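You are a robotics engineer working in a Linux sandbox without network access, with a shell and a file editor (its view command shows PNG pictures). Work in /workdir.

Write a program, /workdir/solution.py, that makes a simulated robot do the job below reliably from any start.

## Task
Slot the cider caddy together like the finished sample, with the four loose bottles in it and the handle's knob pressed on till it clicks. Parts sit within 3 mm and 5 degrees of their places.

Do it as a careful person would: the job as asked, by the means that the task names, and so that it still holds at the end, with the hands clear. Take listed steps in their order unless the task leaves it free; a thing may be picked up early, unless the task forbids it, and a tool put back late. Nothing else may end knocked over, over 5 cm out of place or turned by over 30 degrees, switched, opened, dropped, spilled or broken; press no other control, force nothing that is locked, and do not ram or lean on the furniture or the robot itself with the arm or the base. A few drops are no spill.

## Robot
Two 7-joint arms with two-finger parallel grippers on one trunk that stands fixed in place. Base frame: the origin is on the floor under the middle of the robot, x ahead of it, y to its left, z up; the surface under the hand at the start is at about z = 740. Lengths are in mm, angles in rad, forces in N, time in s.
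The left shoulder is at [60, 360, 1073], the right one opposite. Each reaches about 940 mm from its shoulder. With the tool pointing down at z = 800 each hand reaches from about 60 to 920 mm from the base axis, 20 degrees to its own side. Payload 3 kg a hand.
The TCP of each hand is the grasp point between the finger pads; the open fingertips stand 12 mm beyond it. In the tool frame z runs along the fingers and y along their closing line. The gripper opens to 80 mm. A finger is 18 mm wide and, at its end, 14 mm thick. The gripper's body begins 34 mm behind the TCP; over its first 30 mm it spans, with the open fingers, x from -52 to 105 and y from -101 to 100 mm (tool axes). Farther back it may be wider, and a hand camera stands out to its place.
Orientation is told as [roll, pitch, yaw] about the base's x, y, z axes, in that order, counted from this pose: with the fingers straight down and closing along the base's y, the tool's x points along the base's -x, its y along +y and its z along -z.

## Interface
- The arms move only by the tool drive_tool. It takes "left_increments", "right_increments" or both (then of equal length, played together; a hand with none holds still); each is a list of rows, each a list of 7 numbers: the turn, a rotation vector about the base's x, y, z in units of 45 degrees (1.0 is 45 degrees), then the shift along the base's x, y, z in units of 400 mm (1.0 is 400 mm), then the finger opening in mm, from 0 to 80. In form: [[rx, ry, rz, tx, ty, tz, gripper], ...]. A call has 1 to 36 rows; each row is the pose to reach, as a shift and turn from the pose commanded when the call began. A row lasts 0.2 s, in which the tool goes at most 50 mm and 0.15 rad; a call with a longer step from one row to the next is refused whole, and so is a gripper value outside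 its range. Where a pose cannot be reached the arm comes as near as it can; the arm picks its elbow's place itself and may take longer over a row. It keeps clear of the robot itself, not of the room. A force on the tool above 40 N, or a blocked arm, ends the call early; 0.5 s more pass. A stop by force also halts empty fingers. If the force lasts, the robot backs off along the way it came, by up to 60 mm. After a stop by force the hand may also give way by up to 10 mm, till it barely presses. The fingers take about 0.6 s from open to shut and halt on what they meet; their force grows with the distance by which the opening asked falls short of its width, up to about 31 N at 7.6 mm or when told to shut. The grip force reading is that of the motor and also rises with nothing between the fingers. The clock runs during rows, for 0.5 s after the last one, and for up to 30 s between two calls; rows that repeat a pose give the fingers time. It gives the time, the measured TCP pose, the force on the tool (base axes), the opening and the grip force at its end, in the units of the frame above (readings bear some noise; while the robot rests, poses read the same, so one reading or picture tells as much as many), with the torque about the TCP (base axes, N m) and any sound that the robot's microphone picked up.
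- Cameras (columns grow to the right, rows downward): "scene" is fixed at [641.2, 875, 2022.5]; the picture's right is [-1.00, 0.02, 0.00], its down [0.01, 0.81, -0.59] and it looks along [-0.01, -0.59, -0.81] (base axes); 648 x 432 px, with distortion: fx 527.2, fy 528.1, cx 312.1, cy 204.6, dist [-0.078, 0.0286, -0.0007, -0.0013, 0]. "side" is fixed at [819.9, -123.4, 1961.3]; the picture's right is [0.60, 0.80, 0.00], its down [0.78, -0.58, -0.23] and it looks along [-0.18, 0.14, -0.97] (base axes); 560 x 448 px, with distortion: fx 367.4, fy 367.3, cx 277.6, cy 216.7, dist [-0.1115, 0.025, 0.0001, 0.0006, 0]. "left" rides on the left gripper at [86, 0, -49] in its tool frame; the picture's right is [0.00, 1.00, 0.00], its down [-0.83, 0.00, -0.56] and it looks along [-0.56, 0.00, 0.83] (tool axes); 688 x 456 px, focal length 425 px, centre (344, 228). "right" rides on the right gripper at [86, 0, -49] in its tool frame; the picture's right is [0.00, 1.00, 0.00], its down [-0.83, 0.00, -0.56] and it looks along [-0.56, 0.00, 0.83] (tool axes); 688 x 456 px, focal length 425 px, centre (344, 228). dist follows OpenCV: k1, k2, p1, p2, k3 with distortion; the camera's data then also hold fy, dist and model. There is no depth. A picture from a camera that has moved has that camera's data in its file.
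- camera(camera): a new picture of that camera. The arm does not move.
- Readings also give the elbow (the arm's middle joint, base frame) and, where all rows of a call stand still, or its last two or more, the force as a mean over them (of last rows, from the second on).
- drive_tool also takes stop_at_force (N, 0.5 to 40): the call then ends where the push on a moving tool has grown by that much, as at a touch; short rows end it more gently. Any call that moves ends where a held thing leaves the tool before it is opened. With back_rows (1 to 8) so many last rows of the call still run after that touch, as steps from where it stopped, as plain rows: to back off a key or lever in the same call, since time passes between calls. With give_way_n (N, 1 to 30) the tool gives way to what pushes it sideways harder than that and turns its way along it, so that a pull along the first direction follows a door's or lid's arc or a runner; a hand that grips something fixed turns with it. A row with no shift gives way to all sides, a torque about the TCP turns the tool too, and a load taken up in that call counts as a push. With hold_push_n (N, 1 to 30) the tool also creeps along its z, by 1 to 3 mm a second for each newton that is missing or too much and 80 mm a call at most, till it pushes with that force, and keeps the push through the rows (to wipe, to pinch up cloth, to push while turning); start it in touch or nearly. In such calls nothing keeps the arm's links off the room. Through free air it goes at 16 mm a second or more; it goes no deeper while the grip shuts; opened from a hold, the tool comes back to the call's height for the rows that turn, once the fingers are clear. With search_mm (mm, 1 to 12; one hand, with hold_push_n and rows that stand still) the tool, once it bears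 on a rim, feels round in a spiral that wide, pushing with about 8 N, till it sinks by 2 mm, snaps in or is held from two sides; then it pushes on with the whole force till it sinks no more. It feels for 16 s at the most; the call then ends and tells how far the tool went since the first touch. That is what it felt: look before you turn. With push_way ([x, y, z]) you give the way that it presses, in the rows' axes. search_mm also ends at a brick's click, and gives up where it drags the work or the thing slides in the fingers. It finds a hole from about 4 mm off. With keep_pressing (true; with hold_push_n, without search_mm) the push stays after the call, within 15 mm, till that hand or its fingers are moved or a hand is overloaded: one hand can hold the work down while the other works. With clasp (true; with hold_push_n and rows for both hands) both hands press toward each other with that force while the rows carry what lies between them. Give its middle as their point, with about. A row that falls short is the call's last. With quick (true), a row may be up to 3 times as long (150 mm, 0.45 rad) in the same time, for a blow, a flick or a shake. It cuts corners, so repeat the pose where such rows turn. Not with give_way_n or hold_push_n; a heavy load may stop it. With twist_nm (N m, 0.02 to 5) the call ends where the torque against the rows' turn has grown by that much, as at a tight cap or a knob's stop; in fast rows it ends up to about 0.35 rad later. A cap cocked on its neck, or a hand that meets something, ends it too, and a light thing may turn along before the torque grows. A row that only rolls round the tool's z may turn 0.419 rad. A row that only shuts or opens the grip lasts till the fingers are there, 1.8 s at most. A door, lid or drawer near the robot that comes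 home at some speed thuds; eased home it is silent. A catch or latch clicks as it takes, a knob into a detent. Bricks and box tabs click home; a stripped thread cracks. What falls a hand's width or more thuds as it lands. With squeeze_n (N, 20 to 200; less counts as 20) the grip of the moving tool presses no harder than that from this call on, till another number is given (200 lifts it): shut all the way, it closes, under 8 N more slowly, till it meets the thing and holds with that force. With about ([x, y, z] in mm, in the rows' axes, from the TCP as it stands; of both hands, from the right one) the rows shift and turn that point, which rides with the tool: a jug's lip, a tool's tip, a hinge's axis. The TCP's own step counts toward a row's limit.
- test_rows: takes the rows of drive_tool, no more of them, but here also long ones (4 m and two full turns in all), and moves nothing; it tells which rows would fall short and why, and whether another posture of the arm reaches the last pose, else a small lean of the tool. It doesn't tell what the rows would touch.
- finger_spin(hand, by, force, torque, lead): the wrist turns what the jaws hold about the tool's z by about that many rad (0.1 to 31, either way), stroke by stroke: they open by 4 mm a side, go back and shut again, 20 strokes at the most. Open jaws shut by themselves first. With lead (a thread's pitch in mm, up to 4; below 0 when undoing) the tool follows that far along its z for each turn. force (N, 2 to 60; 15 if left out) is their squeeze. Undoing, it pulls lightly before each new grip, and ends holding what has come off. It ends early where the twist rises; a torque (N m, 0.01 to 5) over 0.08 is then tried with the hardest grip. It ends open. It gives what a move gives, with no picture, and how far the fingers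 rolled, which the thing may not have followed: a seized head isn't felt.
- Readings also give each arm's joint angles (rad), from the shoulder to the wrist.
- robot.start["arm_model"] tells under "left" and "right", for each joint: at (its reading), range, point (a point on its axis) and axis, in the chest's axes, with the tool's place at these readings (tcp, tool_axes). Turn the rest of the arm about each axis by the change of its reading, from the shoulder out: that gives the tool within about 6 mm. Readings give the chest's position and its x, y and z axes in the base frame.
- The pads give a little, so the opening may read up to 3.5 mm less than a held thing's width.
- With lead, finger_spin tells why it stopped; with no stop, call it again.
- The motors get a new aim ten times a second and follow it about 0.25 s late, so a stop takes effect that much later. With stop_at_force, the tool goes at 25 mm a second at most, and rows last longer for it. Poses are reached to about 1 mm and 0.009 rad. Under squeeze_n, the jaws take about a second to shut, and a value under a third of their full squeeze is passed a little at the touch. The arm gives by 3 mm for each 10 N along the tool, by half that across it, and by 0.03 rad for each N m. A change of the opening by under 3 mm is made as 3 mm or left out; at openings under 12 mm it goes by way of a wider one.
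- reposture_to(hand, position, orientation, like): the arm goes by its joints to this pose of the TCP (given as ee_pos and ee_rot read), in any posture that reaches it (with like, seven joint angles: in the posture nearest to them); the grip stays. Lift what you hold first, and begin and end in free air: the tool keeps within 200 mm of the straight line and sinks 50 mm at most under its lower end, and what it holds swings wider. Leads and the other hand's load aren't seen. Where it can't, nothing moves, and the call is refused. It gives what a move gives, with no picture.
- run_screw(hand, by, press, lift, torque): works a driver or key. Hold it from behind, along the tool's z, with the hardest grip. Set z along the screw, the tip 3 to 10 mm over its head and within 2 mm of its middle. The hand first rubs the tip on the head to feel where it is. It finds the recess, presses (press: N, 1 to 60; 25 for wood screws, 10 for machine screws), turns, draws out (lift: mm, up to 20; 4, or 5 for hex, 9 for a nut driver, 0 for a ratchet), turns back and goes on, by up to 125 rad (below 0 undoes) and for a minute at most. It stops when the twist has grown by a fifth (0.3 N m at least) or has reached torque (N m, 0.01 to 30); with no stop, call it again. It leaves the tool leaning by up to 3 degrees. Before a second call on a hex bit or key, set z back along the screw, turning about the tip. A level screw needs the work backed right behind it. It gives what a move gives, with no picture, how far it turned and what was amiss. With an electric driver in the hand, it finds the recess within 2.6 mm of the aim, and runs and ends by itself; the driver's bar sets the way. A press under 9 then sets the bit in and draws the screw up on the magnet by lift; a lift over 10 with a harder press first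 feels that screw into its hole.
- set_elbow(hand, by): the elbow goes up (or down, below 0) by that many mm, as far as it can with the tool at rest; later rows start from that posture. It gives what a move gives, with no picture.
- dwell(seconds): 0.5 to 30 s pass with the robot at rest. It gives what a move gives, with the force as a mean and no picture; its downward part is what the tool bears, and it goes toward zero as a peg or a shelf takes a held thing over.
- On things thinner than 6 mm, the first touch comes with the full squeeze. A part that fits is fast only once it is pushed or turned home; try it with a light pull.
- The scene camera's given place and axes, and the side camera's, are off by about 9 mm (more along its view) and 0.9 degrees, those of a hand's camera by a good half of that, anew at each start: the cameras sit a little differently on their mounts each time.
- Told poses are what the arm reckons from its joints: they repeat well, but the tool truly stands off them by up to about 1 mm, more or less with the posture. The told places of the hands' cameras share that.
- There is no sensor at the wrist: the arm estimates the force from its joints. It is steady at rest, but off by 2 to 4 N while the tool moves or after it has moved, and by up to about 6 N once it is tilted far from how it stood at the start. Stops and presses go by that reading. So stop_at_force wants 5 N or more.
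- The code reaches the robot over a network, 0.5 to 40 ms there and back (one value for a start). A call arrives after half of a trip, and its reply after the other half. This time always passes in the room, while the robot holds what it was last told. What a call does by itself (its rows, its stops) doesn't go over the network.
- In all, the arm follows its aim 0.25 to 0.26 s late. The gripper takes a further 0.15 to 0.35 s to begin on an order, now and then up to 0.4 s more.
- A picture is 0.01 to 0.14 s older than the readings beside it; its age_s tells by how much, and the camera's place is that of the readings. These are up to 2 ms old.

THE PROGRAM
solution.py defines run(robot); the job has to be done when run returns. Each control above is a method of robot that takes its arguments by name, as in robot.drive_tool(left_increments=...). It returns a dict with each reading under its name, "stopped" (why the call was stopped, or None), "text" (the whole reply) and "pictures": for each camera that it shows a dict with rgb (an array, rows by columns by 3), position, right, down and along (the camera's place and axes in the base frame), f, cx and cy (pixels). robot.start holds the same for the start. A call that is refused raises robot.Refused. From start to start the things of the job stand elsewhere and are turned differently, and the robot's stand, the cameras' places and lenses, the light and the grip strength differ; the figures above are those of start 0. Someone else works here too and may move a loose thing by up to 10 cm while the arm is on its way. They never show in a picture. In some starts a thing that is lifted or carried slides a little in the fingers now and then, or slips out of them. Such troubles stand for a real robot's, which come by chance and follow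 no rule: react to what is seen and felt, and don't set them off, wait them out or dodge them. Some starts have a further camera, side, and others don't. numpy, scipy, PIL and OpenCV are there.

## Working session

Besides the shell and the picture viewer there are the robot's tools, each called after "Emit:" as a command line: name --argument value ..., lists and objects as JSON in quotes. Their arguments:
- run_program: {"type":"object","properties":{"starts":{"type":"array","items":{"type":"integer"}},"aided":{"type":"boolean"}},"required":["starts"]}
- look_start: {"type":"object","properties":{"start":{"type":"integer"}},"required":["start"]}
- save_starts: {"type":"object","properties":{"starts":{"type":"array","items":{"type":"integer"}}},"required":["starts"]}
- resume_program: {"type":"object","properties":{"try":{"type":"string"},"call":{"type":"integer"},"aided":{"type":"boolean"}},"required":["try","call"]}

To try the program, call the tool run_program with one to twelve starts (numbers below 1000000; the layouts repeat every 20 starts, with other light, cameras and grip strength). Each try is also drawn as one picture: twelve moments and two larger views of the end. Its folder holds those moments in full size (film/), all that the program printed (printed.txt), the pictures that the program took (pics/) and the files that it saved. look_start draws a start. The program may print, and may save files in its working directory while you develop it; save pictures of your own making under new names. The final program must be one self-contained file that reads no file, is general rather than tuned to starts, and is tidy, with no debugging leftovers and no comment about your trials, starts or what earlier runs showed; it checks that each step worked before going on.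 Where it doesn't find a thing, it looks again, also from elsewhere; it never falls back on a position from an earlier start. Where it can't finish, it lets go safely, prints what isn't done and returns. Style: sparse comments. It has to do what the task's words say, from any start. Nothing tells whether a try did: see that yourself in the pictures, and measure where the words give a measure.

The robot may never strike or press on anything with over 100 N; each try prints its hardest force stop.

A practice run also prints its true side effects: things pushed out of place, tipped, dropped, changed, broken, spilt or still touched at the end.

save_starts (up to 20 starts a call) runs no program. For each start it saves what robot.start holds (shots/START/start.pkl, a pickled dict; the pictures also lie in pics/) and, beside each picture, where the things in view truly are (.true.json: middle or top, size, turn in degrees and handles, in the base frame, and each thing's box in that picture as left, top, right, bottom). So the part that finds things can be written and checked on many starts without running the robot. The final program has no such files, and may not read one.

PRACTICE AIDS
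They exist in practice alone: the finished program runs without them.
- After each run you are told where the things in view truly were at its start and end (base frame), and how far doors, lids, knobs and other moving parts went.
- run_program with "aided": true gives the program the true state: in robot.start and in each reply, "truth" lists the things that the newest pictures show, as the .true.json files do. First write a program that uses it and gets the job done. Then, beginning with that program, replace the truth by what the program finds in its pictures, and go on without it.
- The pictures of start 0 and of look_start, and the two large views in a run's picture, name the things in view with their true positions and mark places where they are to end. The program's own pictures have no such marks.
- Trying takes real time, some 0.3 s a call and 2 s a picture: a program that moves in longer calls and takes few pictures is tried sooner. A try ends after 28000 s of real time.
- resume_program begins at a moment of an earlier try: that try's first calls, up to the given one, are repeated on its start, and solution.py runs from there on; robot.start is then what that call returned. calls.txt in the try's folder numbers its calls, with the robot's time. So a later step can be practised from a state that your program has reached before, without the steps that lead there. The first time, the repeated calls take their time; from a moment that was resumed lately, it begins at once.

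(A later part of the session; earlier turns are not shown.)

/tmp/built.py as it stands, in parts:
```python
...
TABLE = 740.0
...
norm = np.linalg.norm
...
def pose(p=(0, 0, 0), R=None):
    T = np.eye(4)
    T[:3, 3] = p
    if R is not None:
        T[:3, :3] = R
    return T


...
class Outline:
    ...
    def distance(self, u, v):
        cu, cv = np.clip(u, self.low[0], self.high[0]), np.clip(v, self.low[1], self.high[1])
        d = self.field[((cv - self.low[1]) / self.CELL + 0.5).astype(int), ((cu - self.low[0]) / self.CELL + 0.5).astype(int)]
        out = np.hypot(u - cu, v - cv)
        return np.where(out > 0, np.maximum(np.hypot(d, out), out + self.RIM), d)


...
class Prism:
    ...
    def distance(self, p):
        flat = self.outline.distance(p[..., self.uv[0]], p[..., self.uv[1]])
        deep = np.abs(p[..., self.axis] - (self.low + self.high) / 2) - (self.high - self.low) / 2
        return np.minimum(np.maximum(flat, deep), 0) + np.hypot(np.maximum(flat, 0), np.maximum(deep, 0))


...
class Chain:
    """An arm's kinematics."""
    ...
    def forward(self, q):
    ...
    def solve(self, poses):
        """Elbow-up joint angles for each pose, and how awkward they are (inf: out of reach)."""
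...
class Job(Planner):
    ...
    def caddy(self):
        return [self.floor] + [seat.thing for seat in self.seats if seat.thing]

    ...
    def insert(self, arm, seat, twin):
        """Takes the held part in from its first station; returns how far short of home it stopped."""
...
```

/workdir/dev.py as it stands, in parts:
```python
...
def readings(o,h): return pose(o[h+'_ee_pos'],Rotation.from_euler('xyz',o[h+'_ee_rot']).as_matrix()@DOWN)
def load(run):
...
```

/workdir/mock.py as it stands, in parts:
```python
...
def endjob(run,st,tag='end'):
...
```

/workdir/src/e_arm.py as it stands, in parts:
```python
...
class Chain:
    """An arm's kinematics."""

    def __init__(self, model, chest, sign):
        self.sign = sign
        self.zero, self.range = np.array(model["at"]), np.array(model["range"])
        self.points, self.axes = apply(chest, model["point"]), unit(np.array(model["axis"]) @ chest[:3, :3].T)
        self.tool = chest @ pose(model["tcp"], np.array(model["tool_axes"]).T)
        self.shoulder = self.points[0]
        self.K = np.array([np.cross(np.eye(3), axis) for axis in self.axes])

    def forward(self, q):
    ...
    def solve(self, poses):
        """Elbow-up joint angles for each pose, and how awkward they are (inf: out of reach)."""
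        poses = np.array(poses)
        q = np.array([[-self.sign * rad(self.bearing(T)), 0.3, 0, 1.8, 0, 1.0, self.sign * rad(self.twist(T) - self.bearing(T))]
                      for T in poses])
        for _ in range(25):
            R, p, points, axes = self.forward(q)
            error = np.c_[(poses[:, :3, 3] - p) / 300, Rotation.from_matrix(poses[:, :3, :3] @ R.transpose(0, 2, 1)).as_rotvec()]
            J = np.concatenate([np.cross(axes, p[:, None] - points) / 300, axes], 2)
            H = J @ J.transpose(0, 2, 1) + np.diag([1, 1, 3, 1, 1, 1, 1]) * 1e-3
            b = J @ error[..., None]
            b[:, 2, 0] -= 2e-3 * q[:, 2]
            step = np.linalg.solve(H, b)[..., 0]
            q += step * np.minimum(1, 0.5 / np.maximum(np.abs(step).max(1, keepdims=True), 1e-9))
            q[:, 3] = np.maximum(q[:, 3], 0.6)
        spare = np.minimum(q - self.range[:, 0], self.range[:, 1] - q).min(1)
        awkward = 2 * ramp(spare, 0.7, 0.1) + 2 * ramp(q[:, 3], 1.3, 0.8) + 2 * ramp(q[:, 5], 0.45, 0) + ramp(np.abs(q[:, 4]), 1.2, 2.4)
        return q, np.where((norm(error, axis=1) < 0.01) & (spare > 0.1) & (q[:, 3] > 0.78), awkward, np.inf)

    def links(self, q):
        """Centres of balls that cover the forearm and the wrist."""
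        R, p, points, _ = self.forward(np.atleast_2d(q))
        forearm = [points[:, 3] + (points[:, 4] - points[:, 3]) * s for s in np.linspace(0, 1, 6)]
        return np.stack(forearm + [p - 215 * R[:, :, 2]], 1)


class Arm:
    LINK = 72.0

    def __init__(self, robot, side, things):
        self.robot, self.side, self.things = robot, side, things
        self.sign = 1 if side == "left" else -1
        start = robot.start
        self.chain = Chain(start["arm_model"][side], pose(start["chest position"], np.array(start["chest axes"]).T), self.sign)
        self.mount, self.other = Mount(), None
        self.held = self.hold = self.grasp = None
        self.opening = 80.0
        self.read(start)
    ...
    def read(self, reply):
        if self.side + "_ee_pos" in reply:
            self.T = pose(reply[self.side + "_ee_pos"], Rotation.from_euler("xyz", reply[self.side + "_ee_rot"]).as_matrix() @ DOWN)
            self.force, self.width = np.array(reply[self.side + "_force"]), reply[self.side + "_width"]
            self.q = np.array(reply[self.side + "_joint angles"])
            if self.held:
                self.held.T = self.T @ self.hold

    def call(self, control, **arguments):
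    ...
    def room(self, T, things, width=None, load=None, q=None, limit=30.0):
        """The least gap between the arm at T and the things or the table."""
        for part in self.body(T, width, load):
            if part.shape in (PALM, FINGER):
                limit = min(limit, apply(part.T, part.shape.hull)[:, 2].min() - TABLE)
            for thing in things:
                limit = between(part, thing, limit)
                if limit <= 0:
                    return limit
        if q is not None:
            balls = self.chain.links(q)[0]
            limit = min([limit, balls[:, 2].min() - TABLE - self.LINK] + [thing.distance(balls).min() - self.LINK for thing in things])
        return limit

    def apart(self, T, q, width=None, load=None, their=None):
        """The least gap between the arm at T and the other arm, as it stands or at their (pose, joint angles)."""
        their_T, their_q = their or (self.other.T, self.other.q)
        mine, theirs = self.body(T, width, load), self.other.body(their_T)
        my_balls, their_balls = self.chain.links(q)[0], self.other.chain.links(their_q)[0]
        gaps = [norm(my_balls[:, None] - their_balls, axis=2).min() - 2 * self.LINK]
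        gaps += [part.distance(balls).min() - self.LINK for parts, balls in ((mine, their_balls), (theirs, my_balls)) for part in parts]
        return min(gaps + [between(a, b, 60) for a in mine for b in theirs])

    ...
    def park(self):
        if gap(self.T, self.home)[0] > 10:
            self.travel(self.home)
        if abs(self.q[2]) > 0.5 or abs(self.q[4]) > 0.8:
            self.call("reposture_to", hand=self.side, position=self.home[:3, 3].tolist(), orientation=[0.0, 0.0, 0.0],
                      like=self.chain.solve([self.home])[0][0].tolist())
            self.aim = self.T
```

View /workdir/v/a.png

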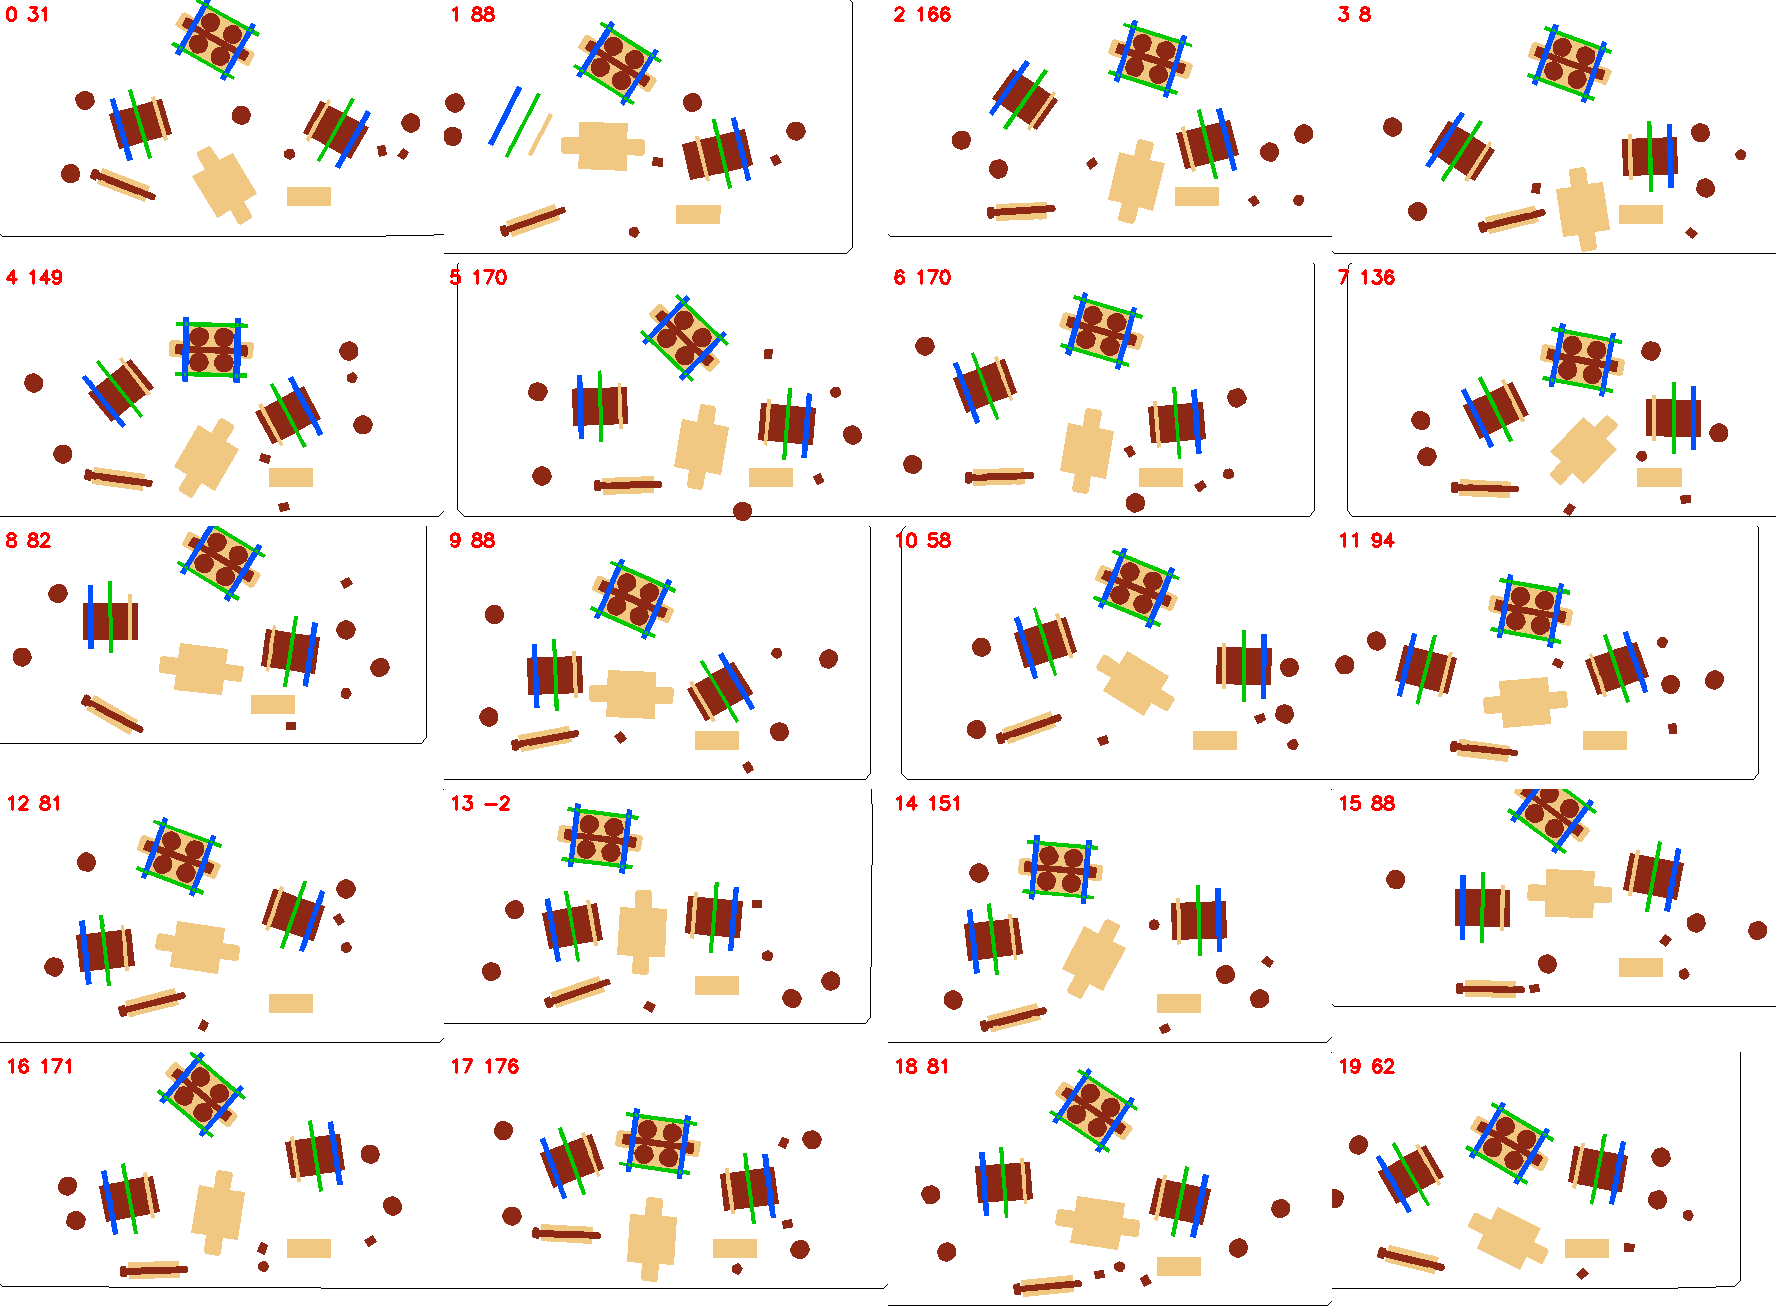

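```bash
cd /workdir && cat > /tmp/a.py <<'E'
import sys; sys.path.insert(0,'/workdir')
from mock import *
rows=[]
for run,st in((12,14),(12,0),(12,3),(12,13)):
    log=pickle.load(open(f'/workdir/runs/{run:03d}_start{st}/log.pkl','rb'));s=log[0][2]
    for h,sg in(('left',1),('right',-1)):
        c=Chain(s['arm_model'][h],pose(s['chest position'],np.array(s['chest axes']).T),sg)
        O=[o for n,kw,o in log if o and n=='drive_tool' and h+'_increments' in kw and o[h+'_ee_pos'][2]<960]
        Ts=[readings(o,h) for o in O];q=np.array([o[h+'_joint angles'] for o in O]);qm,aw=c.solve(Ts)
        def plate(q):
            R,p,pts,ax=c.forward(q);return pts[:,4]+75*ax[:,5],pts[:,3]
        (a,ea),(b,eb)=plate(q),plate(qm)
        last=None
        for k in range(len(O)):
            if last is not None and norm(Ts[k][:3,3]-last)<90: continue
            last=Ts[k][:3,3];rows.append(norm(a[k]-b[k]))
            if run==12 and st==14: print(h[0],last.round(),Ts[k][:3,2].round(1),q[k,[2,4]],qm[k,[2,4]],(a[k]-b[k]).round(),(ea[k]-eb[k]).round())
print(np.percentile(rows,[25,50,75,90,100]))
E
python3 /tmp/a.py
```

```text
l [598.  38. 899.] [-0.1 -0.  -1. ] [ 0.53 -0.27] [0.   0.07] [24.  8. -2.] [33. 57. -8.]
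l [612. 146. 866.] [ 0.1 -0.4 -0.9] [ 0.98 -0.48] [0.   0.78] [ 70.  63. -22.] [ 43. 171. -53.]
l [692.  28. 887.] [-0.2  0.1 -1. ] [ 1.06 -0.88] [0.   0.02] [43.  9. -7.] [ 55. 104. -60.]
l [695.   8. 790.] [ 0. -0. -1.] [ 0.39 -0.43] [-0. -0.] [24.  6.  1.] [ 27.  52. -10.]
l [588. -58. 790.] [ 0. -0. -1.] [ 0.56 -0.62] [0. 0.] [41.  2.  0.] [ 57.  79. -22.]
l [706. 275. 876.] [-0. -0. -1.] [ 0.29 -0.21] [0.   0.01] [12. 10. -1.] [ 5. 39. -3.]
l [589.   2. 847.] [-0. -0. -1.] [ 0.56 -0.48] [0.   0.01] [35.  5.  0.] [ 46.  72. -15.]
l [672. 381. 945.] [ 0. -0. -1.] [ 0.49 -0.22] [0.   0.01] [12. 12.  0.] [-1. 46. -4.]
l [590. 160. 957.] [ 0. -0. -1.] [ 0.68 -0.22] [-0. -0.] [15.  7. -0.] [16. 42. -4.]
l [ 431. -152.  861.] [ 0.  0. -1.] [ 0.78 -0.66] [ 0. -0.] [ 45. -13.  -0.] [ 95.  72. -30.]
l [624. 508. 943.] [ 0.  0. -1.] [ 1.24 -0.79] [-0.   -0.01] [37. 44.  1.] [-38. 161. -56.]
l [624. 508. 811.] [ 0.  0. -1.] [ 0.97 -1.02] [-0.   -0.01] [49. 51.  0.] [-59. 171. -66.]
l [590. 136. 832.] [-0.  -0.6 -0.8] [ 1.11 -0.74] [0.   1.15] [ 82.  86. -65.] [  35.  256. -139.]
l [671. 326. 870.] [-0.1 -0.  -1. ] [ 0.29 -0.17] [0.   0.02] [10.  9. -1.] [ 1. 37. -2.]
l [507.  42. 915.] [ 0.   0.1 -1. ] [ 0.62 -0.39] [-0.   -0.15] [19.  1.  0.] [31. 42. -5.]
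l [529. 443. 938.] [-0.2 -0.1 -1. ] [ 0.32 -0.01] [0.   0.03] [ 2.  3. -1.] [-2. 11. -0.]
l [554.  56. 893.] [-0.   0.3 -1. ] [ 0.66 -0.61] [-0.   -0.27] [25.  1. -0.] [ 45.  65. -13.]
l [831. 374. 934.] [ 0.4 -0.1 -0.9] [ 0.34 -0.15] [0.   0.26] [15. 26.  4.] [-2. 51. -5.]
l [624. -14. 895.] [-0.2 -0.3 -0.9] [ 0.82 -0.2 ] [0.   0.51] [ 41.  20. -15.] [ 56. 109. -34.]
l [436. 356. 842.] [ 0. -0. -1.] [ 0.74 -0.04] [0.   0.01] [2. 3. 0.] [-0.  6.  0.]
l [590. 309. 924.] [ 0.  0. -1.] [ 0.8  -0.26] [ 0. -0.] [16. 13. -0.] [ 5. 52. -5.]
l [590. 149. 924.] [-0.  0. -1.] [ 0.79 -0.38] [-0.   -0.01] [27. 10.  0.] [ 28.  70. -10.]
r [562.  51. 887.] [ 0.2  0.  -1. ] [ 0.4 -0.5] [-0.   -0.19] [  6. -22.   1.] [ 34. -40.  -6.]
r [646. -45. 867.] [-0.1  0.4 -0.9] [ 0.95 -0.45] [0.   0.62] [-31. -63. -25.] [  59. -154.  -59.]
r [660.  62. 899.] [ 0.1  0.  -1. ] [ 1.   -0.94] [-0.   -0.03] [  7. -49.  -1.] [  77. -108.  -58.]
r [ 707. -191.  874.] [-0.3 -0.  -1. ] [ 0.38 -0.21] [0.   0.06] [ -7. -15.   3.] [ 11. -47.  -6.]
r [548.  23. 900.] [-0.3 -0.  -1. ] [ 0.54 -0.16] [0.   0.16] [ -3. -23.   1.] [ 40. -56. -10.]
r [ 732. -301.  946.] [ 0.  0. -1.] [ 0.2  -0.12] [-0. -0.] [-5. -6. -0.] [  2. -22.  -1.]
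r [ 588. -114.  958.] [-0.  0. -1.] [ 0.32 -0.1 ] [0. 0.] [-2. -8. -0.] [  9. -20.  -1.]
r [ 657. -469.  846.] [-0.5  0.4 -0.8] [-0.49  0.56] [0.   0.24] [17. 11. -6.] [ 16.  61. -14.]
r [588. -93. 833.] [ 0.   0.6 -0.8] [-0.31  1.31] [0.   1.19] [5. 2. 1.] [-15.  37.  -4.]
r [ 723. -245.  870.] [-0.1 -0.  -1. ] [ 0.04 -0.01] [0.   0.02] [-1. -2. -0.] [ 1. -6. -0.]
r [672.   2. 910.] [ 0.  -0.1 -1. ] [ 0.3  -0.35] [-0.   -0.13] [  0. -13.   2.] [ 20. -31.  -5.]
r [ 614. -316.  933.] [-0.4 -0.  -0.9] [ 0.15 -0.06] [0. 0.] [-2. -4.  1.] [  1. -15.  -1.]
r [626.  56. 894.] [-0.2  0.4 -0.9] [0.25 0.35] [0.   0.54] [ -6. -10.  -3.] [ 16. -29.  -2.]
r [ 533. -415.  938.] [-0.3  0.  -1. ] [ 0.04 -0.03] [-0.   -0.03] [-0.  1.  0.] [-0. -1.  0.]
r [555. -11. 893.] [ 0.  -0.3 -1. ] [ 0.41 -0.47] [-0.   -0.25] [  4. -16.   4.] [ 31. -39.  -5.]
[ 15.19  24.84  35.32  53.68 135.51]
```

```bash
cd /workdir && cat > /tmp/a.py <<'E'
import sys; sys.path.insert(0,'/workdir')
from mock import *
from scipy.optimize import least_squares
D=[]
for run,st in((12,14),(12,0),(12,3),(12,13),(10,3),(11,3)):
    log=pickle.load(open(f'/workdir/runs/{run:03d}_start{st}/log.pkl','rb'));s=log[0][2]
    for h,sg in(('left',1),('right',-1)):
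        c=Chain(s['arm_model'][h],pose(s['chest position'],np.array(s['chest axes']).T),sg)
        O=[o for n,kw,o in log if o and n=='drive_tool' and h+'_increments' in kw and o[h+'_ee_pos'][2]<980]
        last=None;keep=[]
        for o in O[::-1]:
            p=np.array(o[h+'_ee_pos'])
            if last is not None and norm(p-last)<60: continue
            last=p;keep.append(o)
        D.append((c,[readings(o,h) for o in keep],np.array([o[h+'_joint angles'] for o in keep])))
def solve(c,poses,w,q0):
    poses=np.array(poses);q=c.solve(poses)[0]
    for _ in range(25):
        R,p,points,axes=c.forward(q)
        error=np.c_[(poses[:,:3,3]-p)/300,Rotation.from_matrix(poses[:,:3,:3]@R.transpose(0,2,1)).as_rotvec()]
        J=np.concatenate([np.cross(axes,p[:,None]-points)/300,axes],2)
        H=J@J.transpose(0,2,1)+np.diag(w+.7)*1e-3;b=J@error[...,None];b[...,0]-=1e-3*w*(q-q0)
        step=np.linalg.solve(H,b)[...,0];q+=step*np.minimum(1,.3/np.maximum(np.abs(step).max(1,keepdims=True),1e-9))
    return q
def plate(c,q):
    R,p,pts,ax=c.forward(q);return pts[:,4]+75*ax[:,5]
def res(x):
    return np.concatenate([(plate(c,solve(c,T,x[:7]**2,x[7:]))-plate(c,q)).ravel() for c,T,q in D])
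def rep(x): print(np.percentile(norm(res(x).reshape(-1,3),axis=1),[25,50,75,90,100]),x[:7]**2,x[7:])
rep(np.r_[0,0,1.4,0,0,0,0,np.zeros(7)])
x=np.r_[np.ones(7),0,0,0,2.3,0,1,0];rep(x)
r=least_squares(lambda y:np.r_[res(y),(y-x)*10],x,loss='soft_l1',f_scale=8,max_nfev=12,diff_step=1e-3);rep(r.x)
E
time python3 /tmp/a.py
```

```text
[ 17.49  26.91  37.02  48.67 143.74] [0.   0.   1.96 0.   0.   0.   0.  ] [0. 0. 0. 0. 0. 0. 0.]
[  8.94  18.61  25.12  31.8  125.98] [1. 1. 1. 1. 1. 1. 1.] [0.  0.  0.  2.3 0.  1.  0. ]
[  2.91   6.12  10.9   19.04 147.01] [1.45 0.02 1.67 0.31 1.08 0.28 0.82] [-0.62  0.05  0.02  1.98 -0.4   1.42  0.14]
real	0m23.478s
user	0m23.643s
sys	0m0.072s
```

```bash
cd /workdir && cp -r src /tmp/src_old && python3 - <<'E'
import re
p='src/e_arm.py';s=open(p).read()
s=s.replace('''    """An arm's kinematics."""

''','''    """An arm's kinematics; the robot leans toward the posture EASY, each joint by its WEIGHT."""
    EASY, WEIGHT = np.array([-0.6, 0, 0, 2.0, -0.4, 1.4, 0.15]), np.array([1.4, 0, 1.7, 0.3, 1.1, 0.3, 0.8])
    BALLS = np.array([90, 90, 80, 68, 64, 64, 68, 58, 58])

''')
s=s.replace('''        for _ in range(25):
            R, p, points, axes = self.forward(q)''','''        for pull in [1e-3] * 18 + [0] * 2:
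            R, p, points, axes = self.forward(q)''')
s=s.replace('''np.diag([1, 1, 3, 1, 1, 1, 1]) * 1e-3
            b = J @ error[..., None]
            b[:, 2, 0] -= 2e-3 * q[:, 2]
''','''np.diag(self.WEIGHT + 0.7) * 1e-3
            b = J @ error[..., None] - (pull * self.WEIGHT * (q - self.EASY))[..., None]
''')
s=s.replace('''        """Centres of balls that cover the forearm and the wrist."""
        R, p, points, _ = self.forward(np.atleast_2d(q))
        forearm = [points[:, 3] + (points[:, 4] - points[:, 3]) * s for s in np.linspace(0, 1, 6)]
        return np.stack(forearm + [p - 215 * R[:, :, 2]], 1)
''','''        """Centres of the BALLS that cover the forearm, its side plate and the wrist."""
        R, p, points, axes = (part[0] for part in self.forward(q[None]))
        forearm = np.linspace(points[3], points[4], 6)
        return np.r_[forearm, [points[4] + 76 * axes[5], forearm[3:5].mean(0) + 72 * axes[5], p - 225 * R[:, 2]]]
''')
s=s.replace('''class Arm:
    LINK = 72.0

''','''class Arm:
''')
s=s.replace('''            balls = self.chain.links(q)[0]
            limit = min([limit, balls[:, 2].min() - TABLE - self.LINK] + [thing.distance(balls).min() - self.LINK for thing in things])
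''','''            balls = self.chain.links(q)
            near = [t for t in things if (norm(balls - t.middle, axis=1) - Chain.BALLS).min() < t.shape.radius + limit]
            limit = min(limit, *((gaps - Chain.BALLS).min() for gaps in [balls[:, 2] - TABLE] + [t.distance(balls) for t in near]))
''')
s=s.replace('''self.chain.links(q)[0], self.other.chain.links(their_q)[0]
        gaps = [norm(my_balls[:, None] - their_balls, axis=2).min() - 2 * self.LINK]
        gaps += [part.distance(balls).min() - self.LINK for''','''self.chain.links(q), self.other.chain.links(their_q)
        gaps = [(norm(my_balls[:, None] - their_balls, axis=2) - Chain.BALLS[:, None] - Chain.BALLS).min()]
        gaps += [(part.distance(balls) - Chain.BALLS).min() for''')
s=s.replace('''        if abs(self.q[2]) > 0.5 or abs(self.q[4]) > 0.8:
            self.call("reposture_to", hand=self.side, position=self.home[:3, 3].tolist(), orientation=[0.0, 0.0, 0.0],
                      like=self.chain.solve([self.home])[0][0].tolist())
''','''        easy = self.chain.solve([self.home])[0][0]
        if np.abs(self.q - easy).max() > 0.9:
            self.call("reposture_to", hand=self.side, position=self.home[:3, 3].tolist(), orientation=[0.0, 0.0, 0.0], like=easy.tolist())
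''')
open(p,'w').write(s)
E
cat > /tmp/a.py <<'E'
import sys; sys.path.insert(0,'/workdir')
from mock import *
log=pickle.load(open('/workdir/runs/013_start14/log.pkl','rb'))
j,r=endjob(12,14);arm=j.right
for k in (9,11,12,13,14):
    o=log[k][2];T=readings(o,'right');q=np.array(o['right_joint angles']);qm=arm.chain.solve([T])[0][0]
    print(k,[np.min([t.distance(arm.chain.links(x)) for t in j.caddy()],0)-Chain.BALLS for x in (q,qm)])
log=pickle.load(open('/workdir/runs/012_start14/log.pkl','rb'))
for a in j.arms:
    print(a.chain.solve([a.home])[0][0])
    Q=np.array([o[a.side+'_joint angles'] for n,k,o in log if o and n=='drive_tool' and a.side+'_increments' in k and norm(np.array(o[a.side+'_ee_pos'])-a.home[:3,3])<5]);print(Q[::3])
print(sum(n=='reposture_to' for n,k,o in log))
E
python3 /tmp/a.py
```

```text
9 [array([299.56, 233.59, 185.76, 141.99,  88.22,  50.39,  -7.85,  83.36,  61.19]), array([307.5 , 242.33, 195.01, 150.01,  95.26,  57.56,  -1.79,  91.47,  61.8 ])]
11 [array([298.44, 232.44, 184.6 , 140.84,  87.23,  49.53,  -9.1 ,  82.22,  59.82]), array([306.21, 240.97, 193.58, 148.68,  93.8 ,  56.11,  -3.22,  90.18,  59.95])]
12 [array([285.65, 220.33, 173.19, 129.03,  74.83,  40.89, -25.9 ,  68.32,  52.57]), array([294.24, 229.74, 183.11, 136.1 ,  82.46,  48.17, -21.02,  77.77,  52.49])]
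13 [array([285.91, 220.54, 173.32, 129.07,  74.8 ,  40.67, -26.29,  68.47,  52.58]), array([294.44, 229.88, 183.14, 136.03,  82.25,  47.73, -21.59,  77.78,  52.29])]
14 [array([307.62, 241.32, 193.25, 150.16,  97.68,  58.08,   4.01,  93.26,  68.16]), array([315.21, 249.6 , 201.89, 158.27, 103.73,  64.45,   9.74, 100.55,  68.26])]
[-0.39 -0.68 -0.11  2.55 -0.07  1.28 -0.45]
[[-0.45 -0.68 -0.06  2.55 -0.04  1.28 -0.48]
 [-0.68 -0.69  0.13  2.55  0.09  1.28 -0.6 ]
 [-2.51  1.1   2.34  2.48 -0.7   1.59  0.17]
 [-0.58 -0.68  0.05  2.55  0.04  1.28 -0.55]
 [-0.68 -0.68  0.13  2.55  0.09  1.28 -0.6 ]]
[-0.39 -0.68 -0.11  2.55 -0.07  1.28 -0.45]
[[-0.01 -0.75 -0.41  2.54 -0.28  1.32 -0.24]
 [-0.5  -0.68 -0.01  2.55 -0.01  1.27 -0.51]
 [-0.25 -0.7  -0.22  2.55 -0.15  1.28 -0.37]
 [-0.21 -0.7  -0.25  2.54 -0.17  1.29 -0.36]
 [-0.38 -0.68 -0.11  2.54 -0.07  1.28 -0.45]]
3
```

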